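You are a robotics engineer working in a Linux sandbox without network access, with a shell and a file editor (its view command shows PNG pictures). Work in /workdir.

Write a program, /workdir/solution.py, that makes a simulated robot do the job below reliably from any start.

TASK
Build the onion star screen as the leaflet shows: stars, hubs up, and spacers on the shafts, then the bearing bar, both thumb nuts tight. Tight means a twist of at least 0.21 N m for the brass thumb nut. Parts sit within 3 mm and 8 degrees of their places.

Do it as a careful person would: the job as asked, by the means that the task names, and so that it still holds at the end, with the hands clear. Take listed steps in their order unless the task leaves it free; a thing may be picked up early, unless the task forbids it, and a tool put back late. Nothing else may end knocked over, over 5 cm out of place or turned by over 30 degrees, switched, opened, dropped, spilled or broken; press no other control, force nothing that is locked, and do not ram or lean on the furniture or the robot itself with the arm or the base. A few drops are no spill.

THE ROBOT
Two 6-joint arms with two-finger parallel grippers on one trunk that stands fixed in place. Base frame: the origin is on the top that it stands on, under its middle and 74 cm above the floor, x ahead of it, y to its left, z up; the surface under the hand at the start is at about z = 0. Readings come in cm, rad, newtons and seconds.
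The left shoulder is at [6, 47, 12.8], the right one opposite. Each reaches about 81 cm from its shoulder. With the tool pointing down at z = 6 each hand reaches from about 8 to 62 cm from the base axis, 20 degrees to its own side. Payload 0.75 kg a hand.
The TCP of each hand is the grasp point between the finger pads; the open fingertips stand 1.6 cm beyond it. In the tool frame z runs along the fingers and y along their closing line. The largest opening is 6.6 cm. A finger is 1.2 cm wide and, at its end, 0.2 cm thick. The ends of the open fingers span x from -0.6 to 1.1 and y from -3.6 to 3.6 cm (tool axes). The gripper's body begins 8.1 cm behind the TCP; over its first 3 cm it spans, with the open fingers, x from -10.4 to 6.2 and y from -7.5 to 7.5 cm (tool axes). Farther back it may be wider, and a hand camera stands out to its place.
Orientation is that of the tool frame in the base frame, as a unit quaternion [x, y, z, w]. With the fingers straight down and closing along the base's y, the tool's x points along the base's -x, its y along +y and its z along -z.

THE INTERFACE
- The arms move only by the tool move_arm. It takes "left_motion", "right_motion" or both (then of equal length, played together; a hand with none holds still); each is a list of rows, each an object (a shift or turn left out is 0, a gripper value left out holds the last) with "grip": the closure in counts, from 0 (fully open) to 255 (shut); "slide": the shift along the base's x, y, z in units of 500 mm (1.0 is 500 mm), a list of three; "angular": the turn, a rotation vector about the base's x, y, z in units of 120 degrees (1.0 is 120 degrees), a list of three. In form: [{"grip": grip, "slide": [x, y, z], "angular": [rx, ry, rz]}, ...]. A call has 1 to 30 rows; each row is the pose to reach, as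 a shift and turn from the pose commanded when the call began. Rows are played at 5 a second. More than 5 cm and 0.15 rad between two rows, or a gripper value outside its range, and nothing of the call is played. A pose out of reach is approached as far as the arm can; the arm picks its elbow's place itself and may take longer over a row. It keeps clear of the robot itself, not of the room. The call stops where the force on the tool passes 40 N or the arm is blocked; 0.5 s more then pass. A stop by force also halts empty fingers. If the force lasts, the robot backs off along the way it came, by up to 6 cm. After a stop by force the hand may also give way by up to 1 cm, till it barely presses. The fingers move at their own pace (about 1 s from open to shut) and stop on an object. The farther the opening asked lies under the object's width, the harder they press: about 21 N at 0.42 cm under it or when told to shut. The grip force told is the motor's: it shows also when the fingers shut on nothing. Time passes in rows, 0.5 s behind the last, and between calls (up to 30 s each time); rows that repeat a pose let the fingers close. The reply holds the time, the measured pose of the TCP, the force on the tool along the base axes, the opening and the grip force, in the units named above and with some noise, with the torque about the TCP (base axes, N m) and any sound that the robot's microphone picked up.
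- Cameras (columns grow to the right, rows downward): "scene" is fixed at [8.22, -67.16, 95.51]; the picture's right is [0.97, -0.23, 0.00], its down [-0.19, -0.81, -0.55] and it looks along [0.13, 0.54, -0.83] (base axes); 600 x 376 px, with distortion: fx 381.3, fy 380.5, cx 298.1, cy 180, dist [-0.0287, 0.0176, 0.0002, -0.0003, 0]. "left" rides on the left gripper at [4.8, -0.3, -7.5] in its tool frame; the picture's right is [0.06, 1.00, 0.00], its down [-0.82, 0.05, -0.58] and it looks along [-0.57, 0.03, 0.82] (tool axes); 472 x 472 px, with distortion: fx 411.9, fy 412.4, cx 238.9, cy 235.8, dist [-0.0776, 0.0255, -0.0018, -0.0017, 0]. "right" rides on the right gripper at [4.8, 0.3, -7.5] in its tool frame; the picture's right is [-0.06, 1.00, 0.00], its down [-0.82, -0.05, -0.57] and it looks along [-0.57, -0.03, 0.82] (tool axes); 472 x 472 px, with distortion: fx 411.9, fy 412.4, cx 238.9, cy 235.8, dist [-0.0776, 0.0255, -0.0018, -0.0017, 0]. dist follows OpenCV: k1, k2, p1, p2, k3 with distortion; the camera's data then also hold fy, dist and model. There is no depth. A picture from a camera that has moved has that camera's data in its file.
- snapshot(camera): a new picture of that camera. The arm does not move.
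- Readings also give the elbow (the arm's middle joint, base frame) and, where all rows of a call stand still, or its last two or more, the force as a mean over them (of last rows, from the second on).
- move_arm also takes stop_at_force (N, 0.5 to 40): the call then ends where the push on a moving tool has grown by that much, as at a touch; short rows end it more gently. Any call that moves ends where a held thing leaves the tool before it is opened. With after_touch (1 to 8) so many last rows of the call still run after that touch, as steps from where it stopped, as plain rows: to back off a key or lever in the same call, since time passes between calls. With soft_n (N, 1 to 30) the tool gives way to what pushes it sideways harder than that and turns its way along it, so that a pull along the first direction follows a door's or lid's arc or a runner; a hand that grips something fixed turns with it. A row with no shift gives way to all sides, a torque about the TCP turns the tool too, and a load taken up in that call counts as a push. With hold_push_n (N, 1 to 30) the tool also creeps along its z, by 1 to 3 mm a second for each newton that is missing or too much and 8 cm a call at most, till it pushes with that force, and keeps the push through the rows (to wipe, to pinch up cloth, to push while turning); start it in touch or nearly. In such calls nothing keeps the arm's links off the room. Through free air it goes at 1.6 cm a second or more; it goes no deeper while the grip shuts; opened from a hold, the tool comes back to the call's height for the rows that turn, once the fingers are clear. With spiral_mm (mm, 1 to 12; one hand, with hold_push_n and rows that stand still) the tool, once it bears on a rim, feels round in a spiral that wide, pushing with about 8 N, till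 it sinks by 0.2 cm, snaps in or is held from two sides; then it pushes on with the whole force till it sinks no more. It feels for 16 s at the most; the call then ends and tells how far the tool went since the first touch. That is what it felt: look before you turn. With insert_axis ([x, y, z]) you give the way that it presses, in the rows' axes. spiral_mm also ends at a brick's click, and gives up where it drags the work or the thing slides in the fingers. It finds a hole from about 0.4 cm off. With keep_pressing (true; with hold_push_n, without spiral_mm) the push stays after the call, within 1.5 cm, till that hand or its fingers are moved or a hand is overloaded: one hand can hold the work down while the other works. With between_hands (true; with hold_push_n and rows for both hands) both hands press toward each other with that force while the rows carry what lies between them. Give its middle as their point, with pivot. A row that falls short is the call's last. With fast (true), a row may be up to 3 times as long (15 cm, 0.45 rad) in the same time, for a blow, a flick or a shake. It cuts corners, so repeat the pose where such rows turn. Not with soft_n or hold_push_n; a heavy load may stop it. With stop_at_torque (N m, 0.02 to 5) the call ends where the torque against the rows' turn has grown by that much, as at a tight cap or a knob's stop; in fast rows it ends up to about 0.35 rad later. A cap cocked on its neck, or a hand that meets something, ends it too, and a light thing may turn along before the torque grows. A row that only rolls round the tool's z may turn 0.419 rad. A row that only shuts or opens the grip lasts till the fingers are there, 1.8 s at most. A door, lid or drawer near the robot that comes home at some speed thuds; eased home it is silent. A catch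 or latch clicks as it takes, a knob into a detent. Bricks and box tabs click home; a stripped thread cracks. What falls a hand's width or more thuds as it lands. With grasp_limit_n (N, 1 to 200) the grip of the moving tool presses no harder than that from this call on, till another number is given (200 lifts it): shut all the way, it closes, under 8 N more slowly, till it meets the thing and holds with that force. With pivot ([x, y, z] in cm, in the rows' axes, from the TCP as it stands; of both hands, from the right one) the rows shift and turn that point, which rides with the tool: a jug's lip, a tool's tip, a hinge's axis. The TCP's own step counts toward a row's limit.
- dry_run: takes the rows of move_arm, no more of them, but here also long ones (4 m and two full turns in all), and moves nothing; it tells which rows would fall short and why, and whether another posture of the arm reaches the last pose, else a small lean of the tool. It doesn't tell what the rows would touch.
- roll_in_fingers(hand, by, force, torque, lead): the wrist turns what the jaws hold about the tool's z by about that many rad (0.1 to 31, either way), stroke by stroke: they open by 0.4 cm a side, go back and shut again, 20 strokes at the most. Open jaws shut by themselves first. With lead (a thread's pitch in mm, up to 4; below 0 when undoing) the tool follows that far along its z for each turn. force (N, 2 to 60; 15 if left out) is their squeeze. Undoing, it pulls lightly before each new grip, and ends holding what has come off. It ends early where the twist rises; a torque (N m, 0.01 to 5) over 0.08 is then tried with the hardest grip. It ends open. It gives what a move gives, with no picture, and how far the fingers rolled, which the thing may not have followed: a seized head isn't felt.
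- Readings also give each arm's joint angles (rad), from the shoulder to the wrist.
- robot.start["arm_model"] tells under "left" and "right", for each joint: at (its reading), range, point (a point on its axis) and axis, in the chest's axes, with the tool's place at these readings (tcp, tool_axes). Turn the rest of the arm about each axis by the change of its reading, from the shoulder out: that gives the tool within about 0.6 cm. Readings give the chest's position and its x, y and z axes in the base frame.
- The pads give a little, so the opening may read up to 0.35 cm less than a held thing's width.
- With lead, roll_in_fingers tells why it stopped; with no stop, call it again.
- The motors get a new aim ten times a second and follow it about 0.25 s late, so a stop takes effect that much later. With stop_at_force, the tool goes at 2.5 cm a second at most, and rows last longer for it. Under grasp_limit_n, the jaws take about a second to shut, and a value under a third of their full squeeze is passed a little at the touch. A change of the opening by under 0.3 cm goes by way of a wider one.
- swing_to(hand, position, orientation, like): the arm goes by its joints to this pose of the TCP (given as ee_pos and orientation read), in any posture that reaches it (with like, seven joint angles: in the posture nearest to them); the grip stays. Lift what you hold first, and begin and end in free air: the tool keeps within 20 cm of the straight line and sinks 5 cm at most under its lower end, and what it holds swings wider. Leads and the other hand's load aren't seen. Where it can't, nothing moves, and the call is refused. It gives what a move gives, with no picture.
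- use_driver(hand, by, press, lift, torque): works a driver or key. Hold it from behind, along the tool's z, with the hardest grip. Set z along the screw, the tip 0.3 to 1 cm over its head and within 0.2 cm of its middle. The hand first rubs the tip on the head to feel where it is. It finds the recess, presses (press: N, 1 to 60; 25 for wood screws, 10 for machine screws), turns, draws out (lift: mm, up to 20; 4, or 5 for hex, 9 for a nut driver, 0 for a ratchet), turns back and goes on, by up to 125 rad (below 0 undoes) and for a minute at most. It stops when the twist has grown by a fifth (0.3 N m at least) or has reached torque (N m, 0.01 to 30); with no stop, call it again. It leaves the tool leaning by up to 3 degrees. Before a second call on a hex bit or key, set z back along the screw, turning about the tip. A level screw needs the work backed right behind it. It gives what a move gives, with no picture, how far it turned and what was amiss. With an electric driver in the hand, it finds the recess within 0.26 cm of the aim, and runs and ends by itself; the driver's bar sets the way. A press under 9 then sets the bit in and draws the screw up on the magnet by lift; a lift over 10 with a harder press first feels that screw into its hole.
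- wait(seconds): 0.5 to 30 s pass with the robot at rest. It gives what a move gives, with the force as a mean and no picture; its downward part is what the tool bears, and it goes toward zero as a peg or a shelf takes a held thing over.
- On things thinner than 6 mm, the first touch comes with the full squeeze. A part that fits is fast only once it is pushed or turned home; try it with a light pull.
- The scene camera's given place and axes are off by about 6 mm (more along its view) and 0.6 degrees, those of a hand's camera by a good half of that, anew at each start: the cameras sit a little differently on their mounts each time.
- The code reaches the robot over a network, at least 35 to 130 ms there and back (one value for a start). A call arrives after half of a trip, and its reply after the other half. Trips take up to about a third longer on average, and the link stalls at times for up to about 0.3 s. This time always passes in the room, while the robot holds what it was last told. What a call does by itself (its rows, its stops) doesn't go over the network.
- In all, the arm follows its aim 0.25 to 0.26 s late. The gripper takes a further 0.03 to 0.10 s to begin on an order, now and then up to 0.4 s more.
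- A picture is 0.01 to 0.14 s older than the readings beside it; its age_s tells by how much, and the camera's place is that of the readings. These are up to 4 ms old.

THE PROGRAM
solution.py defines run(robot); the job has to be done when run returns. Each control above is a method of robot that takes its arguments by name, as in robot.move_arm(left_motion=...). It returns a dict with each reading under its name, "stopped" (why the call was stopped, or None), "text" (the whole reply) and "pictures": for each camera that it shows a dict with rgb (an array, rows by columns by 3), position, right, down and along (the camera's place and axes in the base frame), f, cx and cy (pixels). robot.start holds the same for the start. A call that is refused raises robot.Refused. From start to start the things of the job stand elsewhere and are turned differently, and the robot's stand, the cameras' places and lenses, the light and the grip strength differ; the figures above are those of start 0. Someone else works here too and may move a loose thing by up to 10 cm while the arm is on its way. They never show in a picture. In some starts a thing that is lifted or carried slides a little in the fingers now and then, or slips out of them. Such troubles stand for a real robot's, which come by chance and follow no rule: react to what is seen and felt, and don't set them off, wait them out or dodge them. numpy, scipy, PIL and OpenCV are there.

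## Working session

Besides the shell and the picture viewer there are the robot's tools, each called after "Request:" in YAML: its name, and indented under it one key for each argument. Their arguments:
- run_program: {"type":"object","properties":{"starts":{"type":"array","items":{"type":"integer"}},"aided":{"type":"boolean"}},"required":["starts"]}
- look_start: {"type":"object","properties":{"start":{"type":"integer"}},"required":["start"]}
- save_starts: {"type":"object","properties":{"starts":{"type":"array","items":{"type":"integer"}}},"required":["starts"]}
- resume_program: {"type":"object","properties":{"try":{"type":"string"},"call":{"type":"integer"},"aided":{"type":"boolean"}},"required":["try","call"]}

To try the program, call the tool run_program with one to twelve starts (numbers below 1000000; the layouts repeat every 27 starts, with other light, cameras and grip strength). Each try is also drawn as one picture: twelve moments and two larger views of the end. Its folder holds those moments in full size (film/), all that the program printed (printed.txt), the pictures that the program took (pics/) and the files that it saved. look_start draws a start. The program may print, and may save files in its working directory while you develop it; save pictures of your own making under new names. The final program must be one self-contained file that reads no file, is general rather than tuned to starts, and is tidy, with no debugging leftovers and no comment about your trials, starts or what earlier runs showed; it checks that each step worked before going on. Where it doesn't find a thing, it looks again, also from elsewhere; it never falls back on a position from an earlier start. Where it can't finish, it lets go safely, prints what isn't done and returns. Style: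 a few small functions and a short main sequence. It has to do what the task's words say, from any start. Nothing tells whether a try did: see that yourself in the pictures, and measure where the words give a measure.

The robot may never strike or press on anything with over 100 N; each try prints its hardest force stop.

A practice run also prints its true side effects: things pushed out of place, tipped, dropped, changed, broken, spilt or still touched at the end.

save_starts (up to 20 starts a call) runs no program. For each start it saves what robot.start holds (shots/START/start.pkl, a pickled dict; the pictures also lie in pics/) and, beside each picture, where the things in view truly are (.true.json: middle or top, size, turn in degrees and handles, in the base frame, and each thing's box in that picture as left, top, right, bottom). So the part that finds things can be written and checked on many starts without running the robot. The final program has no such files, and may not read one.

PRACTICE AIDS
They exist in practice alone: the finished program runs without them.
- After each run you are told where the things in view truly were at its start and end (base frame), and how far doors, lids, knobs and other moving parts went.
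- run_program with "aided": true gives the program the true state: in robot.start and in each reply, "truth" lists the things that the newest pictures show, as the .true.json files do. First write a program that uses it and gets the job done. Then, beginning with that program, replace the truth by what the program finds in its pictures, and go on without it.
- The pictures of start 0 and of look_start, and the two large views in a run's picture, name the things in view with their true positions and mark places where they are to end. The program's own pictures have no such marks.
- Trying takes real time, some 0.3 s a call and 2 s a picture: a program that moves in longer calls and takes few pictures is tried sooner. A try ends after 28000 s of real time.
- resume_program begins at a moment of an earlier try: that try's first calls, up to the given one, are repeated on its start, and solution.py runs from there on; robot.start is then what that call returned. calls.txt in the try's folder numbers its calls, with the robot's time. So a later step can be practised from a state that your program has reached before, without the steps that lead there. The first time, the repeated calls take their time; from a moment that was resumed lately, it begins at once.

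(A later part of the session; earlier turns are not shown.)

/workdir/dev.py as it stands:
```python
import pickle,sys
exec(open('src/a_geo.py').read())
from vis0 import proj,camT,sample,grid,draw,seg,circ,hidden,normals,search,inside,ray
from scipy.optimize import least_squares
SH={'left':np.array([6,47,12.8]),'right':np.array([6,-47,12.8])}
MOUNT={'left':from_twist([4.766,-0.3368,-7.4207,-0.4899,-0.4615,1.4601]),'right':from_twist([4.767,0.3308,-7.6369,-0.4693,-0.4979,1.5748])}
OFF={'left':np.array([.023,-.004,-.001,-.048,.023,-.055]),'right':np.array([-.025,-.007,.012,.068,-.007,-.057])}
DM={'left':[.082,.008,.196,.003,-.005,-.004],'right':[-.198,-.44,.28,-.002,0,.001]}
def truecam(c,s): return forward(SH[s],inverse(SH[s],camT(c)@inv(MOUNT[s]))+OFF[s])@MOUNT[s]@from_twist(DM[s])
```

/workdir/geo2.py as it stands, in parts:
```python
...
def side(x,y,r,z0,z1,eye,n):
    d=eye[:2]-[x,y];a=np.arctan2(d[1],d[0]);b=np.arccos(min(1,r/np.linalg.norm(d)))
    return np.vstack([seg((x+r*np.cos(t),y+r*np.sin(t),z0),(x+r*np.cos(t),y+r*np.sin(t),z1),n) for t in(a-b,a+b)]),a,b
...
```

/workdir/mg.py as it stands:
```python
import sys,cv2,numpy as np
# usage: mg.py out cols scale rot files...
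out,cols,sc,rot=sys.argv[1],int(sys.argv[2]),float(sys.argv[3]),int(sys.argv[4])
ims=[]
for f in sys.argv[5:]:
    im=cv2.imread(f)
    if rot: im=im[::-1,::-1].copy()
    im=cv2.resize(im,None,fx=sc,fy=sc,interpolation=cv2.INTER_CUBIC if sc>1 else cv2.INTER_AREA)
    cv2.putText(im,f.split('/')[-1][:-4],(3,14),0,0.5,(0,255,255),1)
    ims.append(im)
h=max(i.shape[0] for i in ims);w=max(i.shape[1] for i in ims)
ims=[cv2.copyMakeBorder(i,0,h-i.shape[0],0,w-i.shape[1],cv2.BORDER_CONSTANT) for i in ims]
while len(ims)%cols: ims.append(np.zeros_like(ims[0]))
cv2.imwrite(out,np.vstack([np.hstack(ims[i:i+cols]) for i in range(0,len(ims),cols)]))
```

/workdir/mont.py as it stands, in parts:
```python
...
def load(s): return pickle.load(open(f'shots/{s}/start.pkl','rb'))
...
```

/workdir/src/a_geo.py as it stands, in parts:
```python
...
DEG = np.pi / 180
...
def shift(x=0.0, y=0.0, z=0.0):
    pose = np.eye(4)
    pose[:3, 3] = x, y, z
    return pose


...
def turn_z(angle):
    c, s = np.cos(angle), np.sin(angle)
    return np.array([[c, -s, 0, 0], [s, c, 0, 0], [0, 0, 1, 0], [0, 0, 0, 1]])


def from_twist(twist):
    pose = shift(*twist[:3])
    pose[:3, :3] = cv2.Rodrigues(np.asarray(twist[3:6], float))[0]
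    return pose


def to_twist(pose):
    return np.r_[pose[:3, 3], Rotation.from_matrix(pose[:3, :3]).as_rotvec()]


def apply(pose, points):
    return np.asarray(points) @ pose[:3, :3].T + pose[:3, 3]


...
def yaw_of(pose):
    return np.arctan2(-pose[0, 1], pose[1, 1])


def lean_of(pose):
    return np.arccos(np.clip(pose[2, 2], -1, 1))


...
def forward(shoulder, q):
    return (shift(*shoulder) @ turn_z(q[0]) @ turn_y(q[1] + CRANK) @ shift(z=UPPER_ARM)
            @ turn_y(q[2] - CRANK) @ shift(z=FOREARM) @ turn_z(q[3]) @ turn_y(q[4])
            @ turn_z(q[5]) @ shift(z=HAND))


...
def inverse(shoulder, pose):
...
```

View /workdir/view/a.png

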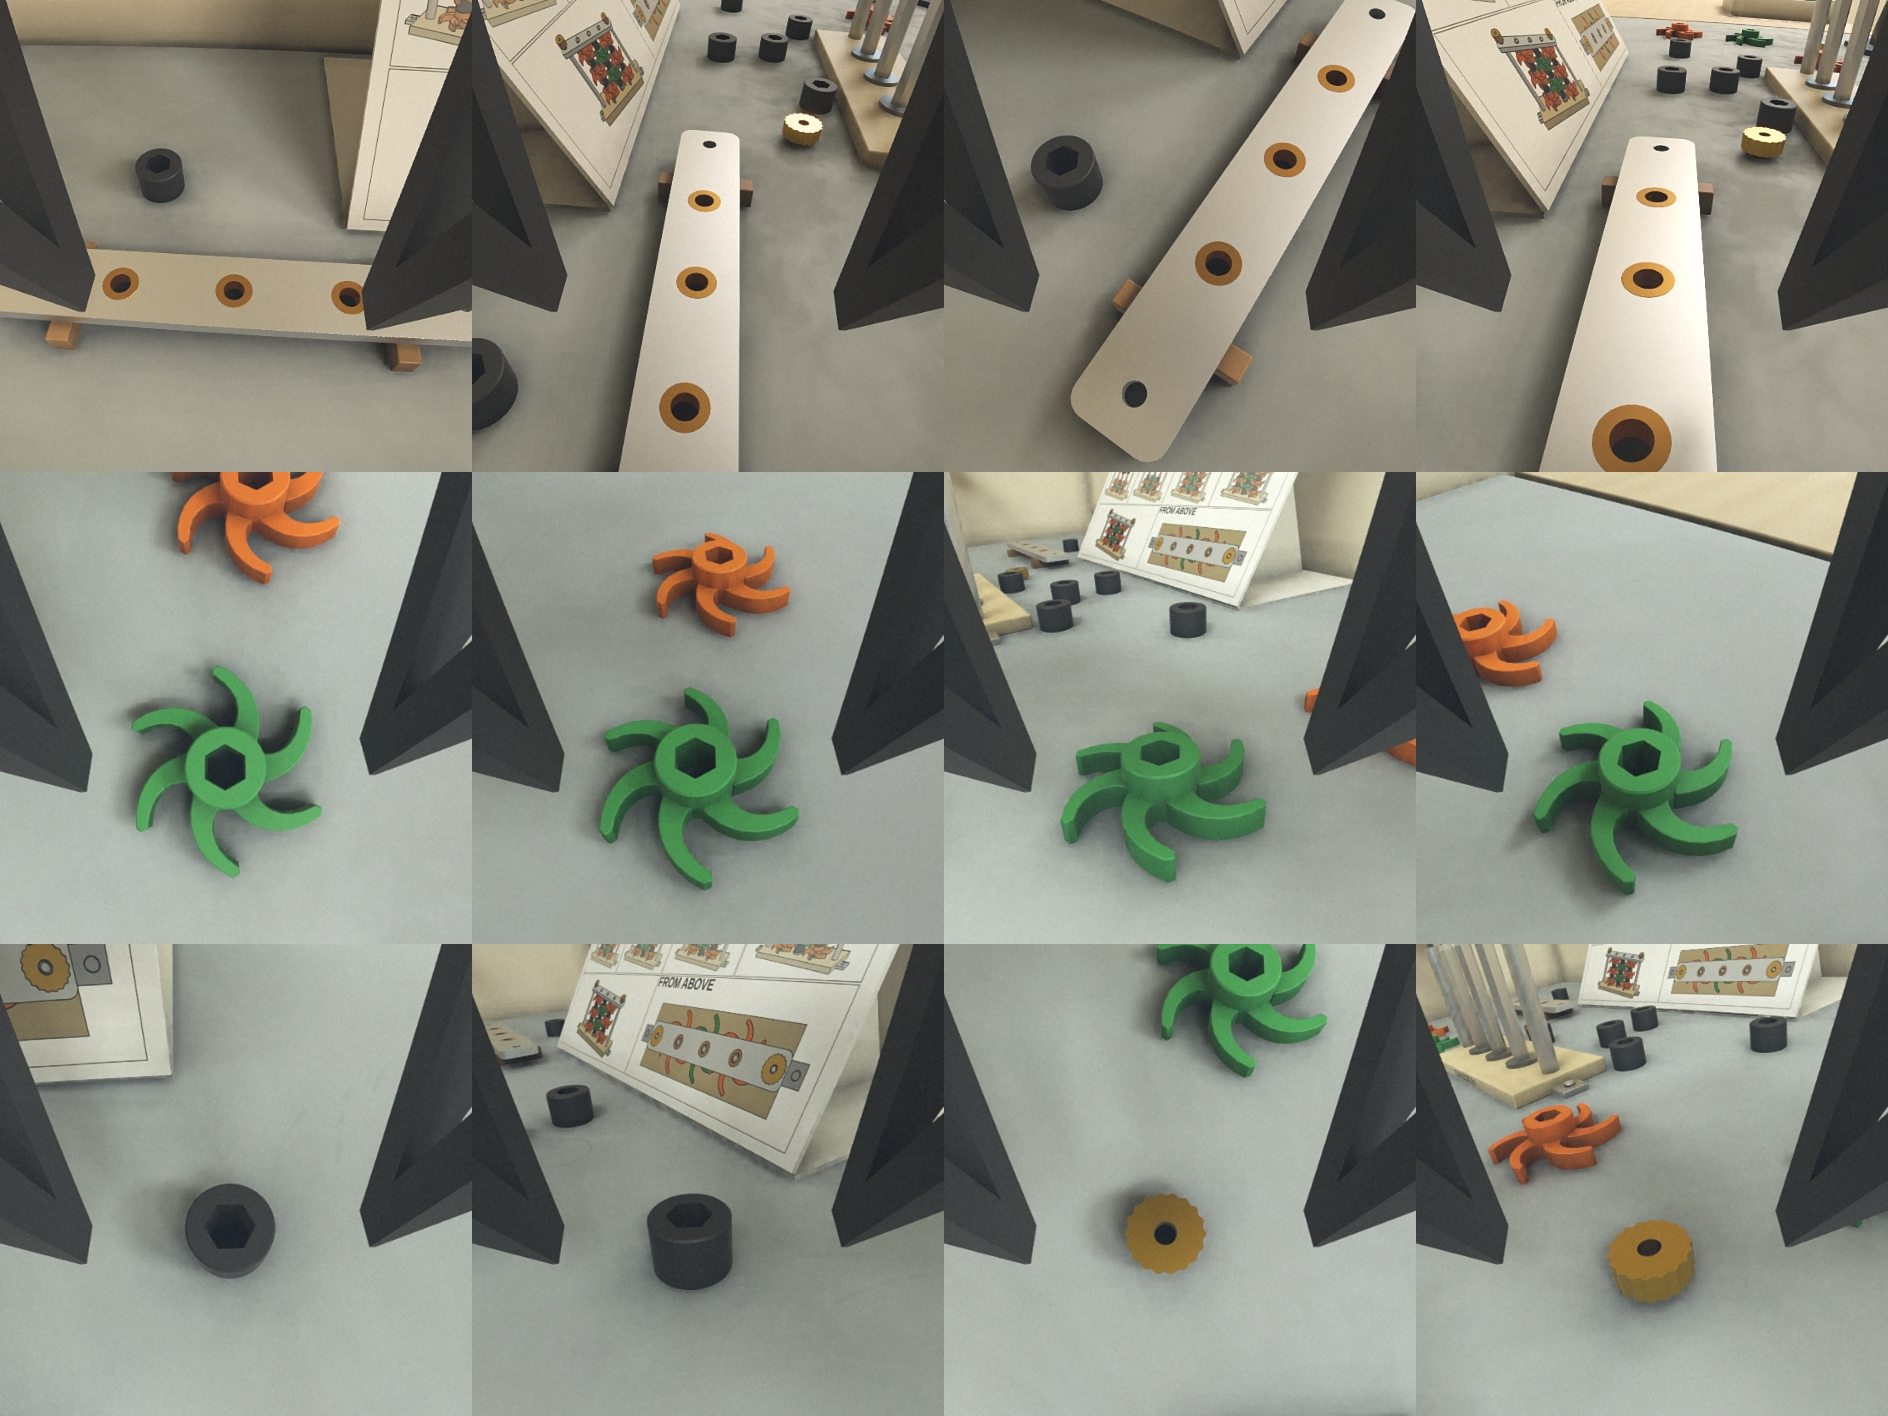

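View /workdir/view/b.png

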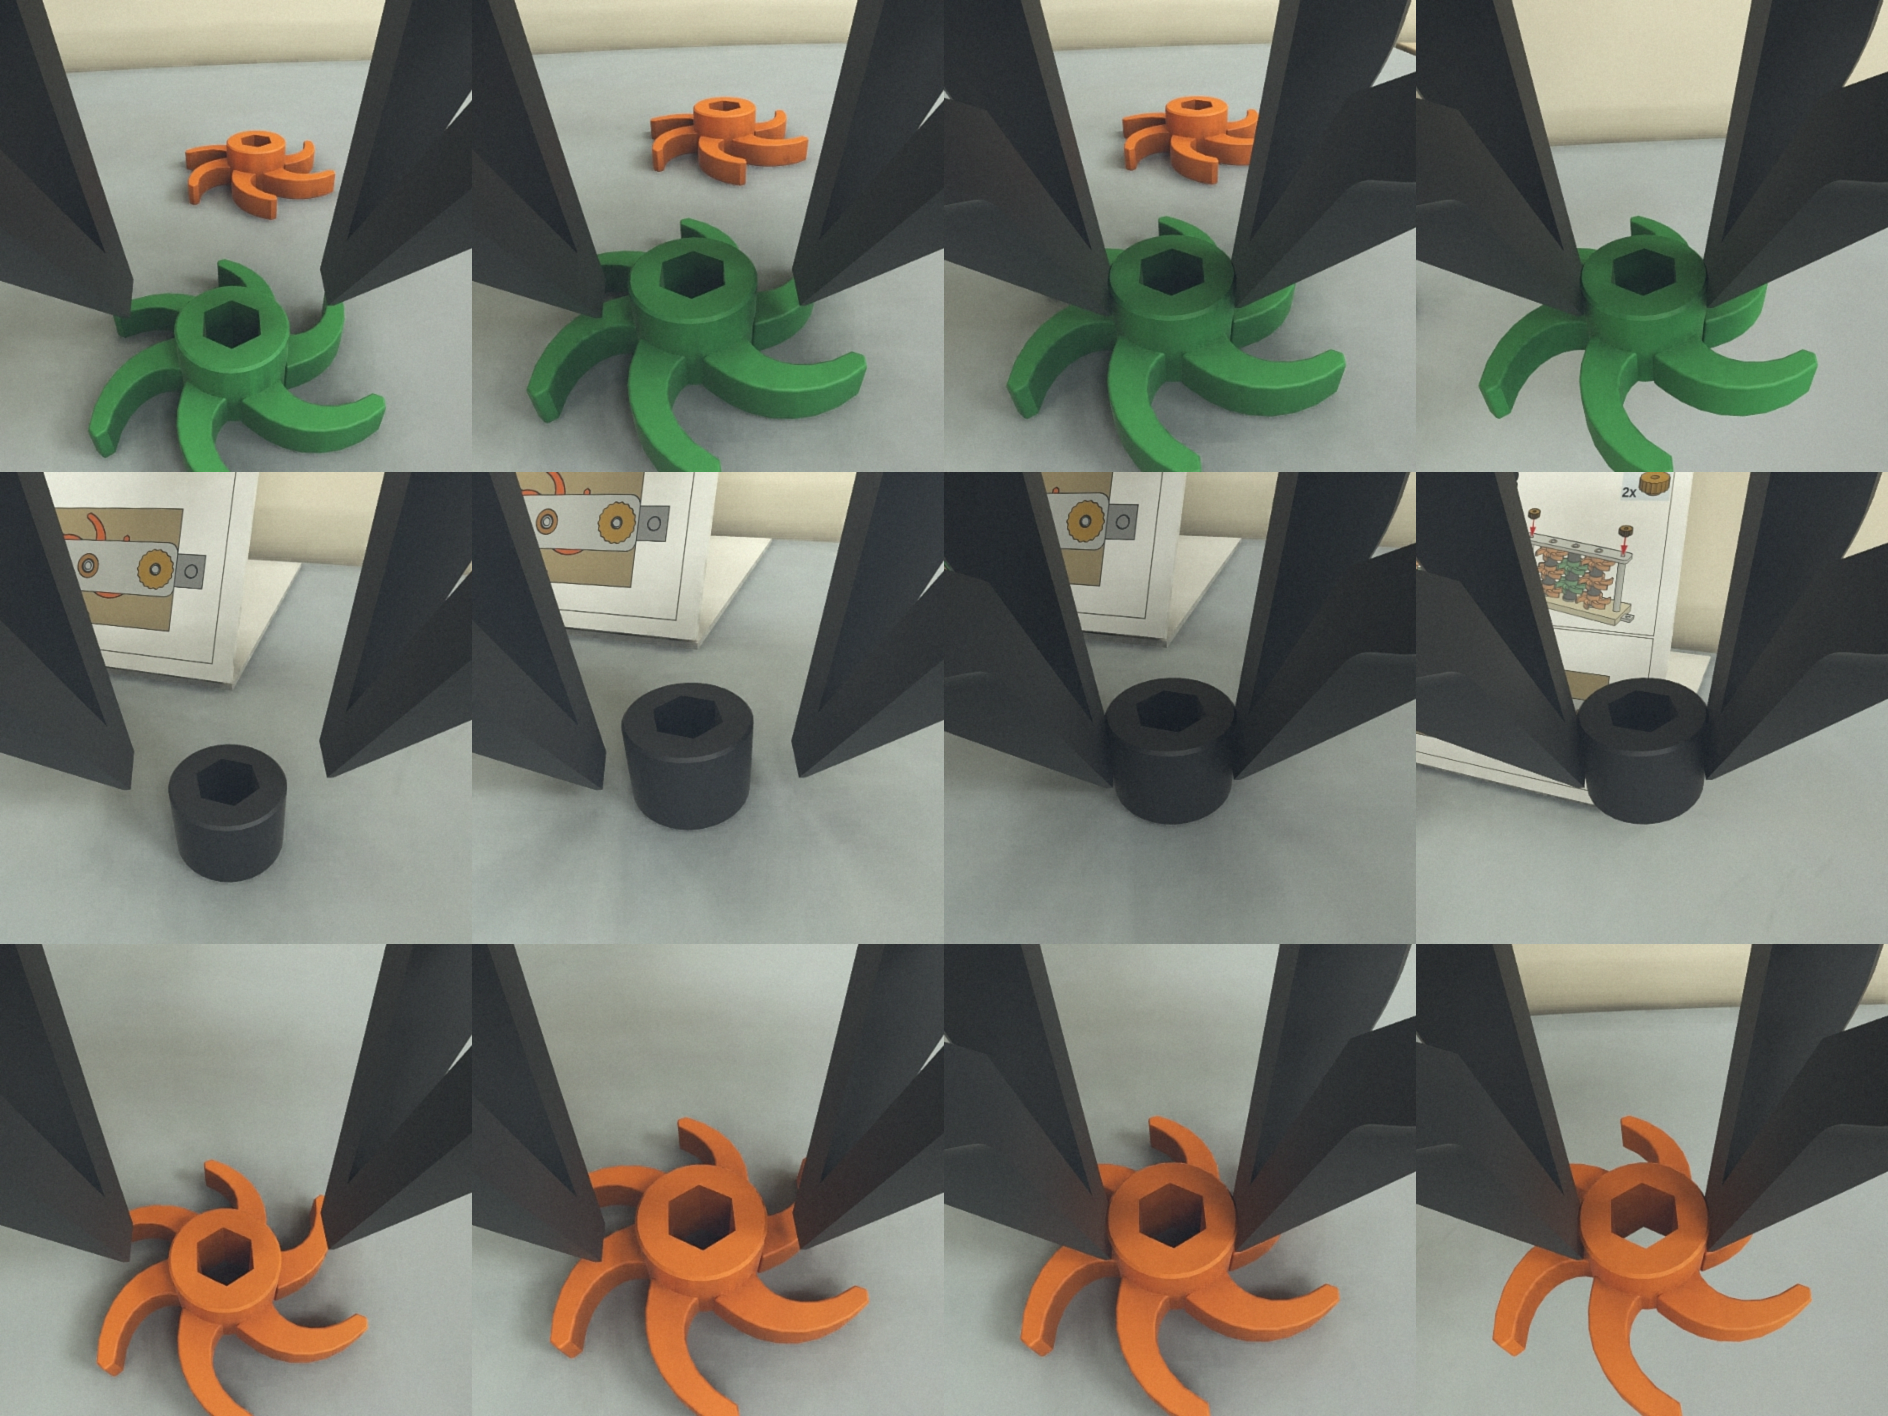

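```bash
cd /workdir && export OMP_NUM_THREADS=1 && python cal1.py | grep -v '^ *\[\[\|^ \[' ; cat > stats.py <<'E'
from dev import *
import json,glob
for k in range(27):
    st=pickle.load(open(f'shots/{k}/start.pkl','rb'));th={}
    for f in glob.glob(f'shots/{k}/pics/*.true.json'):
        for t in json.load(open(f))['things']: th[tuple(t['centre'])]=t
    d=[min(norm(np.array(c[:2])-SH[s][:2]) for s in SH) for c in th]
    print(k,st['chest position'],st['chest axes'][0],len(th),'reach %.0f..%.0f'%(min(d),max(d)),{t['foot_top_z'][0] for t in th.values()},[t['centre'][:2] for t in th.values() if 'nut' in t['name']],st['left_ee_pos'],st['right_ee_pos'],{t['name'] for t in th.values()}-{'cleaning star','hex spacer','bearing bar','brass thumb nut'})
print(st['arm_model']['left'])
E
python stats.py
```

```text
left off mount [ 0.082  0.008  0.196  0.003 -0.005 -0.004] 
   [ 0.023 -0.004 -0.001 -0.048  0.023 -0.055] 
   rms [0.031 0.025 0.026 0.022 0.021 0.007]
left off+grav mount [ 0.085  0.023  0.209  0.004 -0.005 -0.004] 
   [ 0.023 -0.006  0.015 -0.048  0.021 -0.055  0.     0.    -0.004 -0.     0.006  0.068] 
   rms [0.031 0.023 0.018 0.022 0.021 0.008]
left off+gain mount [ 0.087  0.047  0.178  0.004 -0.006 -0.004] 
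   [ 0.023 -0.005  0.002 -0.047  0.02  -0.055 -0.001  0.001 -0.001  0.001  0.001 -0.   ] 
   rms [0.03  0.026 0.019 0.02  0.023 0.008]
left off+gain+grav mount [ 0.078  0.048  0.215  0.002 -0.006 -0.004] 
   [ 0.023  0.011 -0.001 -0.047  0.021 -0.055  0.     0.012  0.     0.015  0.004  0.    -0.    -0.002  0.001  0.023  0.012  0.067] 
   rms [0.031 0.021 0.019 0.02  0.022 0.008]
right off mount [-0.198 -0.44   0.28  -0.002  0.     0.001] 
   [-0.025 -0.007  0.012  0.068 -0.007 -0.057] 
   rms [0.038 0.032 0.07  0.021 0.02  0.015]
right off+grav mount [-0.189 -0.387  0.289 -0.002  0.001  0.001] 
   [-0.025 -0.013  0.03   0.067 -0.009 -0.057  0.     0.001 -0.004  0.008  0.007 -0.289] 
   rms [0.026 0.026 0.034 0.027 0.028 0.019]
right off+gain mount [-0.163 -0.425  0.36  -0.001  0.001  0.001] 
   [-0.025 -0.009  0.013  0.067 -0.006 -0.057  0.005  0.005 -0.    -0.004 -0.003  0.002] 
   rms [0.019 0.027 0.036 0.025 0.028 0.017]
right off+gain+grav mount [-0.154 -0.425  0.373 -0.002  0.001  0.001] 
   [-0.025 -0.021  0.044  0.067 -0.006 -0.057  0.007 -0.007  0.001  0.001 -0.005  0.002 -0.     0.002 -0.008  0.006  0.006  0.082] 
   rms [0.018 0.028 0.031 0.024 0.025 0.019]
0 [0.0, 0.01, 12.81] [1.0, -0.0004, 0.0] 16 reach 24..56 {0.0, 1.4} [] [26.26, 12.09, 30.79] [27.85, -7.64, 28.15] set()
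1 [-0.0, 0.0, 12.79] [1.0, 0.0, 0.0] 16 reach 15..56 {0.0, 1.4} [] [31.44, 27.59, 28.34] [30.08, -47.05, 32.52] set()
2 [0.01, -0.01, 12.81] [1.0, -0.0004, 0.0] 16 reach 14..65 {0.0, 1.4} [] [31.54, 15.92, 28.23] [27.24, -9.51, 28.18] set()
3 [-0.01, -0.01, 12.79] [1.0, -0.0004, 0.0] 16 reach 18..55 {0.0, 1.4} [] [25.88, 12.83, 30.51] [26.32, -11.75, 30.18] set()
4 [0.01, -0.0, 12.79] [1.0, 0.0, 0.0] 16 reach 20..62 {0.0, 1.4} [] [29.03, 20.19, 28.31] [27.85, -7.65, 28.15] set()
5 [0.01, 0.0, 12.8] [1.0, -0.0004, 0.0] 16 reach 17..58 {0.0, 1.4} [] [28.87, 20.41, 28.28] [28.69, -3.65, 28.1] set()
6 [0.0, -0.0, 12.81] [1.0, -0.0004, 0.0] 16 reach 16..57 {0.0, 1.4} [] [26.96, 10.2, 28.21] [27.62, -8.26, 28.17] set()
7 [0.0, -0.01, 12.81] [1.0, -0.0004, 0.0] 16 reach 15..55 {0.0, 1.4} [[34.1, -30.2]] [29.42, 29.86, 32.1] [28.53, -4.64, 28.13] set()
8 [-0.0, -0.01, 12.8] [1.0, -0.0004, 0.0] 16 reach 17..55 {0.0, 1.4} [] [28.65, 3.56, 28.04] [29.89, -18.83, 30.34] set()
9 [-0.01, -0.02, 12.8] [1.0, 0.0, 0.0] 16 reach 14..57 {0.0, 1.4} [] [33.04, 25.68, 28.33] [30.07, -46.99, 32.52] set()
10 [-0.01, 0.0, 12.78] [1.0, 0.0, 0.0] 16 reach 20..57 {0.0, 1.4} [] [33.1, 25.52, 28.29] [30.09, -47.03, 32.53] set()
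11 [0.01, -0.02, 12.82] [1.0, 0.0, 0.0] 16 reach 20..61 {0.0, 1.4} [[41.1, -3.1]] [28.68, 20.73, 28.31] [30.1, -46.93, 32.52] set()
12 [0.01, 0.0, 12.79] [1.0, 0.0, 0.0] 15 reach 15..61 {0.0, 1.4} [[63.0, -25.7]] [33.65, 34.04, 28.34] [30.06, -46.98, 32.5] {'wooden rest'}
13 [0.0, -0.0, 12.82] [1.0, -0.0004, 0.0] 16 reach 16..57 {0.0, 1.4} [] [32.49, 13.81, 28.21] [32.28, -14.27, 28.23] set()
14 [-0.01, -0.01, 12.78] [1.0, -0.0004, 0.0] 16 reach 15..62 {0.0, 1.4} [] [32.43, 13.96, 28.18] [32.65, -13.44, 28.21] set()
15 [0.0, 0.01, 12.82] [1.0, -0.0004, 0.0] 16 reach 14..58 {0.0, 1.4} [] [27.85, 7.27, 28.14] [31.48, -15.99, 28.24] set()
16 [0.02, -0.0, 12.8] [1.0, -0.0004, 0.0] 16 reach 16..59 {0.0, 1.4} [[44.2, -12.7]] [29.89, 18.89, 28.29] [26.88, -10.41, 28.22] set()
17 [0.01, -0.01, 12.79] [1.0, -0.0004, 0.0] 16 reach 18..60 {0.0, 1.4} [[42.4, -33.1]] [31.22, 16.54, 28.25] [32.44, -14.0, 28.19] set()
18 [-0.01, 0.0, 12.8] [1.0, -0.0004, 0.0] 16 reach 15..62 {0.0, 1.4} [] [27.47, 8.91, 30.68] [31.47, -15.99, 28.23] set()
19 [0.02, 0.0, 12.81] [1.0, -0.0004, 0.0] 16 reach 25..57 {0.0, 1.4} [[45.7, -31.7]] [32.26, 14.44, 28.22] [32.5, -13.7, 28.19] set()
20 [0.0, 0.01, 12.8] [1.0, 0.0, 0.0] 16 reach 20..57 {0.0, 1.4} [] [31.53, 27.48, 28.38] [30.05, -46.95, 32.52] set()
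21 [0.01, -0.0, 12.8] [1.0, -0.0004, 0.0] 16 reach 18..60 {0.0, 1.4} [] [31.17, 16.64, 28.23] [26.17, -12.16, 30.5] set()
22 [0.01, -0.0, 12.8] [1.0, -0.0004, 0.0] 16 reach 17..55 {0.0, 1.4} [] [27.73, 7.88, 30.27] [32.09, -14.68, 28.2] set()
23 [-0.02, -0.01, 12.81] [1.0, -0.0004, 0.0] 16 reach 15..56 {0.0, 1.4} [] [32.62, 26.21, 28.33] [28.53, -4.46, 28.07] set()
24 [-0.03, 0.0, 12.83] [1.0, -0.0004, 0.0] 16 reach 21..64 {0.0, 1.4} [[16.6, -19.1]] [26.97, 10.31, 30.6] [26.8, -10.64, 28.21] set()
25 [-0.01, -0.0, 12.8] [1.0, -0.0004, 0.0] 16 reach 17..58 {0.0, 1.4} [] [27.26, 9.45, 30.52] [30.24, -18.23, 28.31] set()
26 [0.01, -0.01, 12.81] [1.0, -0.0004, 0.0] 16 reach 16..56 {0.0, 1.4} [[31.2, -25.0], [42.7, -32.6]] [31.99, 14.97, 28.28] [32.55, -13.76, 28.23] {'wooden rest'}
{'at': [0.88942, 0.22323, 0.0, 1.09432, -0.00035, 1.83713, 0.88436], 'range': [[-3.05433, 3.05433], [-1.81514, 1.22173], [0.0, 0.0], [0.03491, 3.10669], [-3.05433, 3.05433], [-1.8326, 2.19911], [-3.05433, 3.05433]], 'point': [[6.0, 47.0, -4.8], [6.0, 47.0, 0.0], [6.0, 47.0, 0.0], [13.84, 37.33, 27.94], [26.04, 22.29, 32.95], [32.13, 14.77, 35.46], [32.05, 14.88, 24.98]], 'axis': [[0.0, 0.0, -1.0], [0.7767, 0.6298, 0.0], [0.0, 0.0, 0.0], [0.7767, 0.6298, 0.0], [-0.6098, 0.752, -0.2505], [0.7767, 0.6299, 0.0004], [0.008, -0.0105, 0.9999]], 'slides': [False, False, False, False, False, False, False], 'tcp': [31.98, 14.98, 15.48], 'tool_axes': [[-1.0, 0.0042, 0.0073], [0.0043, 0.9999, 0.0105], [-0.0072, 0.0105, -0.9999]]}
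```

```bash
cd /workdir && python mg.py view/a.png 6 0.6 1 $(for k in 1 2 3 4 5 6 7 8 9; do echo shots/$k/pics/000_left.png shots/$k/pics/000_right.png; done)
```

```text
(no output)
```

View /workdir/view/a.png

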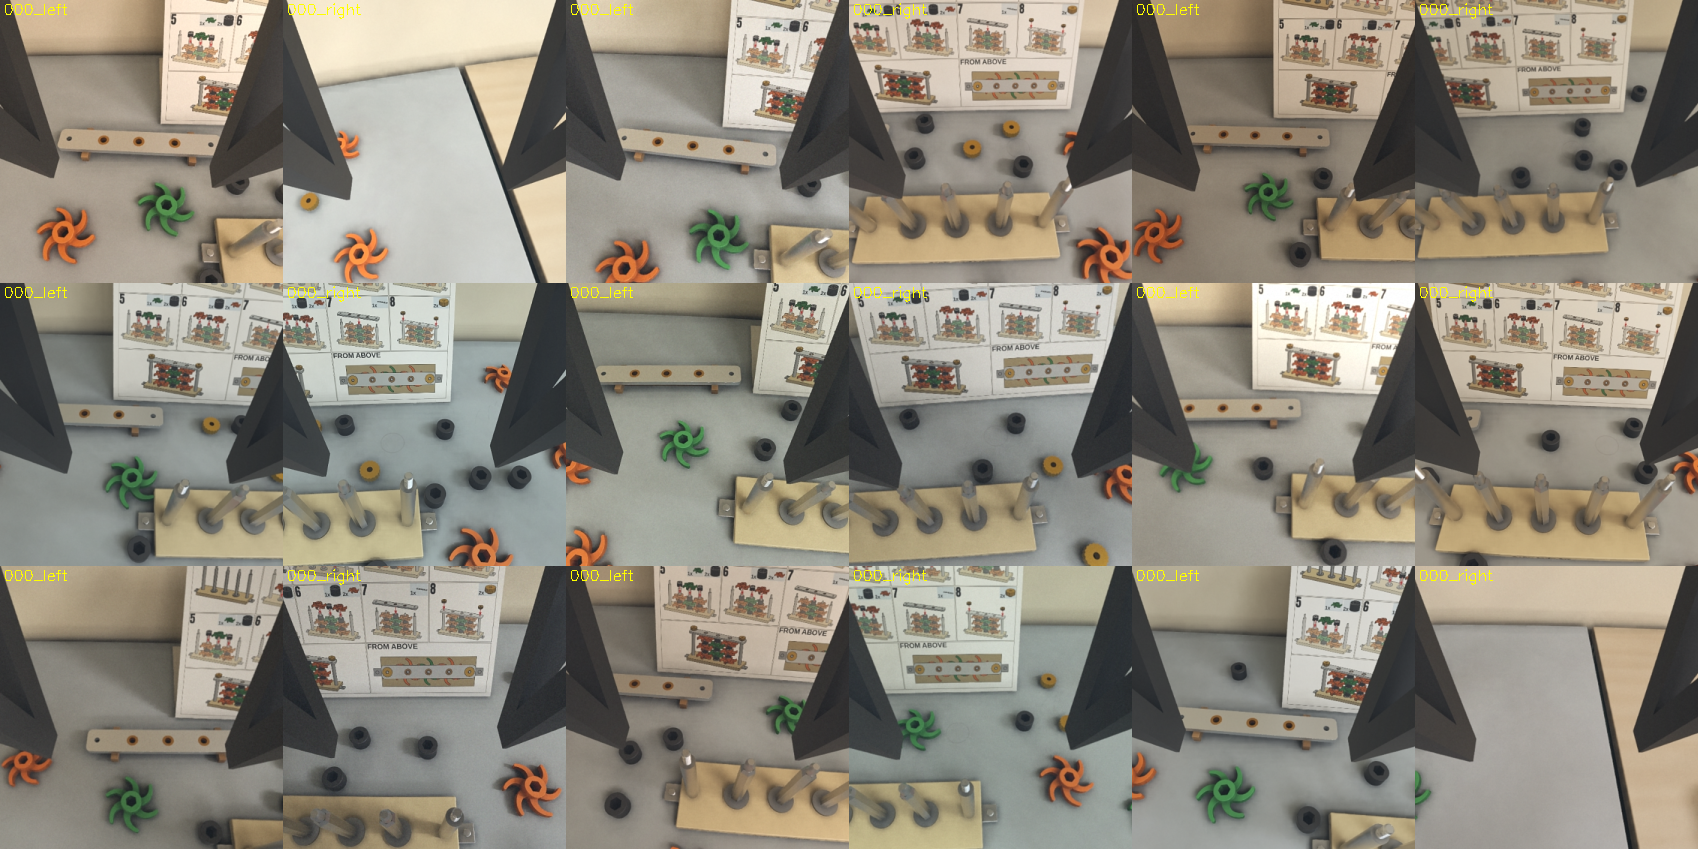

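```bash
cd /workdir && export OMP_NUM_THREADS=1 && cat > src/b_fit.py <<'E'


# ---------------------------------------------------------------- fitting outlines to pictures
# An outline is an array of edge points. Each row holds a place, the edge's direction and the
# colour that is stronger on its left as the camera sees it (ANY where that isn't known).

ANY = np.zeros(3)
BRIGHT = np.ones(3) / 3
YELLOW = np.array([0.5, 0.5, -1.0])
ORANGE = np.array([0.6, 0.0, -0.6])
GREEN = np.array([-0.6, 1.0, -0.4])


@dataclass
class Fit:
    pose: np.ndarray
    support: float
    information: np.ndarray


class View:
    """A hand camera's picture, scaled so that the table is white, and the pose of that camera."""

    def __init__(self, picture, camera, white):
        self.picture, self.camera = picture, camera
        self.image = cv2.GaussianBlur((picture["rgb"] / white).astype(np.float32), (0, 0), 0.8)
        self.open = np.zeros(self.image.shape[:2], np.uint8)
        self.open[3:-3, 3:-3] = 1

    def project(self, points, pose=np.eye(4)):
        local = apply(inv(self.camera) @ pose, points)
        x, y = np.moveaxis(local[..., :2] / np.maximum(local[..., 2:], 0.01), -1, 0)
        lens = self.picture
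        k1, k2, p1, p2, _ = lens["dist"]
        r2 = np.minimum(x * x + y * y, 2.0)
        gain = 1 + k1 * r2 + k2 * r2 * r2 + np.clip(2 * p1 * y + 2 * p2 * x, -0.1, 0.1)
        return np.stack([lens["f"] * (x * gain + p2 * r2) + lens["cx"],
                         lens["fy"] * (y * gain + p1 * r2) + lens["cy"]], -1)

    def cover(self, points, pose):
        """Leave out the part of the picture that a convex body hides."""
        hull = cv2.convexHull(self.project(points, pose).clip(-5000, 5000).astype(np.int32))
        cv2.fillConvexPoly(self.open, hull, 0)
        cv2.polylines(self.open, [hull], True, 0, 6)

    def shows(self, pixels):
        column, row = np.moveaxis(pixels.clip(0, len(self.open) - 1).astype(int), -1, 0)
        return self.open[row, column] > 0

    def colours(self, pixels):
        return cv2.remap(self.image, pixels.astype(np.float32), None, cv2.INTER_LINEAR,
                         borderMode=cv2.BORDER_REPLICATE)

    def match(self, shape, pose, reach):
        """For each edge point in view: its place, the picture's edge nearest to it, its normal, found or not."""
        edges = shape((inv(pose) @ self.camera)[:3, 3])
        pixels = self.project(edges[:, :3], pose)
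        along = self.project(edges[:, :3] + 0.01 * edges[:, 3:6], pose) - pixels
        along /= norm(along, axis=1, keepdims=True) + 1e-12
        left = along[:, ::-1] * [1, -1]
        steps = np.arange(-reach - 1, reach + 1.01, 0.5)
        line = pixels[:, None] + left[:, None] * steps[:, None]
        profile = sum(self.colours(line + k * along[:, None]) for k in (-1.5, 0, 1.5)) / 3
        slope = (profile[:, 2:] - profile[:, :-2]) / (0.3 + 0.7 * profile[:, 1:-1].mean(2, keepdims=True))
        rise = np.where(edges[:, 6:].any(1, keepdims=True), (slope * edges[:, None, 6:]).sum(2),
                        norm(slope, axis=2) / 2)
        peaks = (rise[:, 1:-1] >= rise[:, 2:]) & (rise[:, 1:-1] > rise[:, :-2]) & (rise[:, 1:-1] > 0.016)
        merit = peaks * np.sqrt(abs(rise[:, 1:-1])) * np.exp(-(steps[2:-2] / reach) ** 2)
        best = merit.argmax(1)
        before, top, after = (rise[np.arange(len(best)), best + k] for k in range(3))
        offset = steps[best + 2] + 0.25 * (before - after) / np.minimum(before - 2 * top + after, -1e-9)
        targets = pixels + left * offset[:, None]
        shown, found = self.shows(pixels), peaks.any(1) & self.shows(targets)
        return edges[shown, :3], targets[shown], left[shown], found[shown]

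    def fit(self, shape, guess, spread, reaches):
        """Move a shape onto the picture's edges. The spread tells how far off the guess may be, in its own axes."""
        pose, stiffness = guess, np.diag(1 / np.square(spread))
        for reach in reaches:
            points, targets, left, found = self.match(shape, pose, reach)
            if found.sum() < 10:
                return Fit(guess, 0.0, np.zeros((6, 6)))
            for _ in range(3):
                misses = np.array([((self.project(points, pose @ from_twist(nudge)) - targets) * left).sum(1)[found]
                                   for nudge in np.eye(7, 6) * 1e-4])
                miss, slopes = misses[6], (misses[:6] - misses[6]) / 1e-4
                weighted = slopes / (1 + (4 * miss / reach) ** 2) / (0.5 * reach) ** 2
                information = weighted @ slopes.T
                pull = weighted @ miss + stiffness @ to_twist(inv(guess) @ pose)
                pose = pose @ from_twist(-np.linalg.solve(information + stiffness, pull))
        return Fit(pose, np.exp(-miss ** 2 / 2).sum() / len(found), information)


def straight(start, end, count, colour=ANY):
    start, span = np.array(start, float), np.subtract(end, start)
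    places = start + span * (np.arange(count)[:, None] + 0.5) / count
    return np.c_[places, np.tile(np.r_[span / norm(span), colour], (count, 1))]


def arc(y, z, radius, count, colour=ANY, first=0.0, last=2 * np.pi):
    angles = first + (last - first) * (np.arange(count) + 0.5) / count
    c, s = np.cos(angles), np.sin(angles)
    return np.c_[radius * c, y + radius * s, np.full(count, z), -s, c, np.zeros(count), np.tile(colour, (count, 1))]


def chain(corners, z, gap, colour=ANY):
    return np.vstack([straight((*a, z), (*b, z), max(1, round(norm(np.subtract(b, a)) / gap)), colour)
                      for a, b in zip(corners, corners[1:])])


def hexagon(radius, y=0.0):
    return [(radius * np.cos(k * np.pi / 3), y + radius * np.sin(k * np.pi / 3)) for k in range(7)]


def facing(edges, eye):
    return (eye[0] - edges[:, 0]) * edges[:, 4] > (eye[1] - edges[:, 1]) * edges[:, 3]


def silhouette(rim, foot, eye):
    """Outline of an upright prism: its top rim on the far side and its foot on the near side."""
    edges = rim.copy()
    edges[facing(rim, eye), 2] = foot
    return edges


def flanks(y, radius, foot, top, eye, count, colour=ANY):
    bearing = np.arctan2(eye[1] - y, eye[0])
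    half = np.arccos(min(1.0, radius / np.hypot(eye[1] - y, eye[0])))
    right, left = ((radius * np.cos(a), y + radius * np.sin(a)) for a in (bearing + half, bearing - half))
    count = count if half > 1 else 0
    return np.vstack([straight((*right, foot), (*right, top), count, colour),
                      straight((*left, top), (*left, foot), count, colour)])


def unhidden(edges, eye, cylinders):
    """The edge points that none of the upright cylinders (y, radius, foot, top) hides."""
    for y, radius, foot, top in cylinders:
        ray, origin = eye - edges[:, :3], edges[:, :2] - [0, y]
        low, high = (np.clip((z - edges[:, 2]) / ray[:, 2], 0, 1) for z in (foot, top))
        nearest = np.clip(-(origin * ray[:, :2]).sum(1) / (ray[:, :2] ** 2).sum(1), low, high)
        edges = edges[(high < 1e-4) | (norm(origin + nearest[:, None] * ray[:, :2], axis=1) > radius)]
    return edges
E
cat > dev.py <<'E'
import pickle,sys,glob,json,time,os
for _f in sorted(glob.glob('/workdir/src/[a-w]_*.py')): exec(compile(open(_f).read(),_f,'exec'))
from scipy.optimize import least_squares
np.set_printoptions(precision=3,suppress=True,linewidth=180)
SH={'left':np.array([6,47,12.8]),'right':np.array([6,-47,12.8])}
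MOUNT0={'left':from_twist([4.766,-0.3368,-7.4207,-0.4899,-0.4615,1.4601]),'right':from_twist([4.767,0.3308,-7.6369,-0.4693,-0.4979,1.5748])}
OFF={'left':np.array([.023,-.004,-.001,-.048,.023,-.055]),'right':np.array([-.025,-.007,.012,.068,-.007,-.057])}
DM={'left':[.082,.008,.196,.003,-.005,-.004],'right':[-.198,-.44,.28,-.002,0,.001]}
def camT(c):
    M=shift(*c['position']);M[:3,:3]=Rotation.from_matrix(np.c_[c['right'],c['down'],c['along']]).as_matrix();return M
def truecam(c,s): return forward(SH[s],inverse(SH[s],camT(c)@inv(MOUNT0[s]))+OFF[s])@MOUNT0[s]@from_twist(DM[s])
def grid(ims,cols):
    ims=list(ims)
    while len(ims)%cols: ims.append(np.zeros_like(ims[0]))
    return np.vstack([np.hstack(ims[i:i+cols]) for i in range(0,len(ims),cols)])
def overlay(v,items,sc=1,crop=None,text='',gain=1):
    im=cv2.resize((v.picture['rgb']*float(gain)).clip(0,255).astype(np.uint8),None,fx=sc,fy=sc,interpolation=cv2.INTER_CUBIC if sc>=1 else cv2.INTER_AREA)
    cs,_=cv2.findContours(cv2.resize(v.open,None,fx=sc,fy=sc),cv2.RETR_LIST,cv2.CHAIN_APPROX_SIMPLE);cv2.drawContours(im,cs,-1,(0,0,255),1)
    for k,(shape,pose) in enumerate(items):
        for u in v.project(shape((inv(pose)@v.camera)[:3,3])[:,:3],pose):
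            if (abs(u)<2000).all(): cv2.circle(im,tuple(np.round(((u+.5)*sc-.5)*8).astype(int)),5,[(255,0,255),(0,255,255),(255,255,0)][k%3],-1,cv2.LINE_AA,3)
    if crop:
        u=(v.project(np.array([0,0,1.]),items[0][1])-crop/2).clip(0,472-crop).astype(int)*sc;u=u.astype(int);n=int(crop*sc);im=im[u[1]:u[1]+n,u[0]:u[0]+n]
    im=im[::-1,::-1,::-1].copy();cv2.putText(im,text,(3,14),0,.45,(0,255,255),1);return im
E
cat > shp.py <<'E'
from dev import *
L=pickle.load(open('runs/006_start0/log.pkl','rb'))
def mk(i):
    l=L[i];s=l['side'];v=View(l['cam'],truecam(l['cam'],s),np.array({'right':[150,156,150.],'left':[135,131,120.]}[s]))
    tool=v.camera@inv(MOUNT0[s]@from_twist(DM[s]))
    for k in(1,-1): v.cover((np.array([(-.15,0,1.65),(.9,0,1.65),(.9,.2,1.65),(2.05,2.85,-4.5),(-2.3,.6,-4.5),(-4,1,-9),(-2,5,-6)])+[0,l['width'][s]/2,0])*[1,k,1],tool)
    return v
def star(g,col,eye):
    arm=g[6:].reshape(-1,2)
    rim=np.vstack([chain(apply(turn_z(k*np.pi/3),np.c_[arm,0*arm[:,0]])[:,:2],g[0],.2,col) for k in range(6)])
    return np.vstack([unhidden(np.vstack([silhouette(rim,g[4],eye),np.c_[rim[facing(rim,eye),:6],np.zeros((facing(rim,eye).sum(),3))][:0]]),eye,[(0,1.5,0,2.2)]),chain(hexagon(g[1]),2.2,.12,-BRIGHT),(lambda a:a[~facing(a,eye)])(arc(0,g[3],g[2],40))])
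def spacer(g,col,eye):
    return np.vstack([silhouette(arc(0,g[1],g[0],60,-BRIGHT),g[2],eye),flanks(0,g[0],.2,2,eye,8,-BRIGHT),chain(hexagon(g[3]),2.2,.12,-BRIGHT)])
def nut(g,col,eye):
    return np.vstack([silhouette(arc(0,1.6,g[0],90,YELLOW),g[1],eye),arc(0,1.6,g[2],30,-BRIGHT)])
def bar(g,col,eye):
    a,b=g[:2]
    rim=np.vstack([chain(c,.8,.4,BRIGHT) for c in([(a,-12.5),(a,12.5)],[(1,b),(-1,b)],[(-a,12.5),(-a,-12.5)],[(-1,-b),(1,-b)])])
    return np.vstack([rim]+[arc(k*g[2],.8,g[3],24,ORANGE) for k in(-1,0,1)]+[arc(k*g[2],.8,g[4],16,-BRIGHT) for k in(-1,0,1)]+[arc(k*11.8,.8,g[5],16,-BRIGHT) for k in(-1,1)])
P=lambda x,y,a,z=0:shift(x,y,z)@turn_z(a*DEG)
arm=apply(turn_z(-30*DEG),np.array([(1.45,-.58,0),(2.2,-.3,0),(2.8,.2,0),(3.2,.95,0),(3.35,1.7,0),(3.33,2.3,0),(2.87,2.3,0),(2.83,1.6,0),(2.55,1.05,0),(2.1,.65,0),(1.5,.5,0)]))[:,:2]
jobs=[(star,np.r_[1.05,.86,1.48,2.12,.05,0,arm.ravel()],[(i,GREEN,P(35,-45.3,-3)) for i in(28,29,30,31,36,37)]+[(i,ORANGE,P(47.2,-47.1,-60)) for i in(44,45,29,36,37)]),
(spacer,np.array([1.5,2.12,.08,.86]),[(i,0,P(47.2,-29.2,88)) for i in(32,33,40,41)]),
(nut,np.array([1.45,.4,.4]),[(i,0,None) for i in(34,35)]),
(bar,np.array([2,13.5,5.9,.95,.52,.45]),[(i,0,P(48.8,21.7,0,1.4)) for i in(18,19,20,21)])]
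ims=[]
for f,g,obs in jobs:
    V=[mk(i) for i,_,_ in obs];Ps=[p for _,_,p in obs];g0=g.copy()
    if Ps[0] is None:
        sh=lambda e:f(g,0,e);p=max((V[0].fit(sh,P(24+a,-41.5+b,0),[2,2,.1,.004,.004,.01],[20,10,5,3]) for a in(-1,0,1) for b in(-1,0,1)),key=lambda r:r.support).pose;Ps=[p,p]
    for it in range(8):
        A=[];B=[];S=[]
        for k,v in enumerate(V):
            sh=lambda e:f(g,obs[k][1],e);r=v.fit(sh,Ps[k],[1,1,.1,.003,.003,.2],[16,8,4,2] if it==0 else [3,2]);Ps[k]=r.pose;S.append(r.support)
            pts,tg,n,ok=v.match(sh,r.pose,3);eye=(inv(r.pose)@v.camera)[:3,3]
            def res(gg,x):
                E=f(gg,obs[k][1],eye)[:,:3];E0=f(g,obs[k][1],eye)[:,:3]
                if len(E)!=len(E0): E=E0
                return ((v.project(E[v.shows(v.project(E0,r.pose))],r.pose@from_twist(x))-tg)*n).sum(1)[ok]
            r0=res(g,np.zeros(6));W=1/np.sqrt(1+r0**2)
            Jp=np.array([(res(g,e*1e-5)-r0)/1e-5 for e in np.eye(6)[[0,1,2,5] if f in(star,bar) else [0,1,5] if f==spacer else[0,1]]]).T*W[:,None];Jg=np.array([(res(g+e*1e-6,np.zeros(6))-r0)/1e-6 for e in np.eye(len(g))]).T*W[:,None]
            Pm=np.eye(len(r0))-Jp@np.linalg.pinv(Jp);A.append(Pm@Jg);B.append(Pm@(r0*W))
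        g=g+np.linalg.lstsq(np.vstack(A+[np.eye(len(g))*20]),-np.concatenate(B+[(g-g0)*20]),rcond=None)[0]
    print(f.__name__,g.round(3).tolist(),np.round(S,2));print(np.array([[*p[:3,3],yaw_of(p)/DEG,lean_of(p)/DEG] for p in Ps]))
    for k in(0,1,-1): ims.append(overlay(V[k],[(lambda e:f(g,obs[k][1],e),Ps[k])],2,200) if f!=bar else overlay(V[k],[(lambda e:f(g,0,e),Ps[k])],1,400))
cv2.imwrite('view/a.png',grid(ims,4))
E
python shp.py
```

```text
star [1.101, 0.818, 1.449, 2.151, 0.127, 0.0, 0.966, -1.223, 1.779, -1.335, 2.534, -1.209, 3.241, -0.803, 3.752, -0.238, 4.052, 0.352, 3.72, 0.561, 3.246, -0.038, 2.714, -0.4, 2.107, -0.501, 1.555, -0.299] [0.83 0.94 0.93 0.93 0.92 0.92 0.92 0.91 0.89 0.85 0.84]
[[ 34.569 -45.173   0.403  -3.259   0.064]
 [ 34.475 -45.159   0.193  -3.133   0.209]
 [ 34.602 -45.315   0.103  -2.936   0.187]
 [ 34.5   -44.991   0.143  -3.084   0.317]
 [ 34.5   -45.198   0.004  -3.082   0.24 ]
 [ 34.505 -45.174  -0.007  -2.998   0.22 ]
 [ 46.708 -47.079   0.212 -60.035   0.281]
 [ 46.736 -47.072   0.175 -60.      0.171]
 [ 46.39  -47.003   0.243 -60.04    0.174]
 [ 46.396 -47.038   0.035 -59.815   0.194]
 [ 46.395 -47.006   0.029 -59.83    0.087]]
spacer [1.493, 2.133, 0.062, 0.848] [0.97 0.99 0.99 0.98]
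[[ 46.929 -29.137  -0.047  88.321   0.125]
 [ 47.074 -28.998  -0.221  88.606   0.157]
 [ 47.067 -29.129  -0.177  88.423   0.2  ]
 [ 47.043 -29.155  -0.145  88.42    0.233]]
nut [1.442, 0.484, 0.411] [0.82 0.91]
[[ 23.783 -41.531  -0.006   0.001   0.021]
 [ 23.905 -41.432  -0.182  -4.675   0.126]]
bar [2.016, 13.516, 5.906, 0.926, 0.526, 0.429] [0.98 0.97 0.98 0.96]
[[48.591 21.834  1.471 -0.421  0.137]
 [48.721 21.733  1.497 -0.465  0.015]
 [48.647 21.815  1.538 -0.368  0.133]
 [48.749 21.744  1.495 -0.425  0.047]]
```

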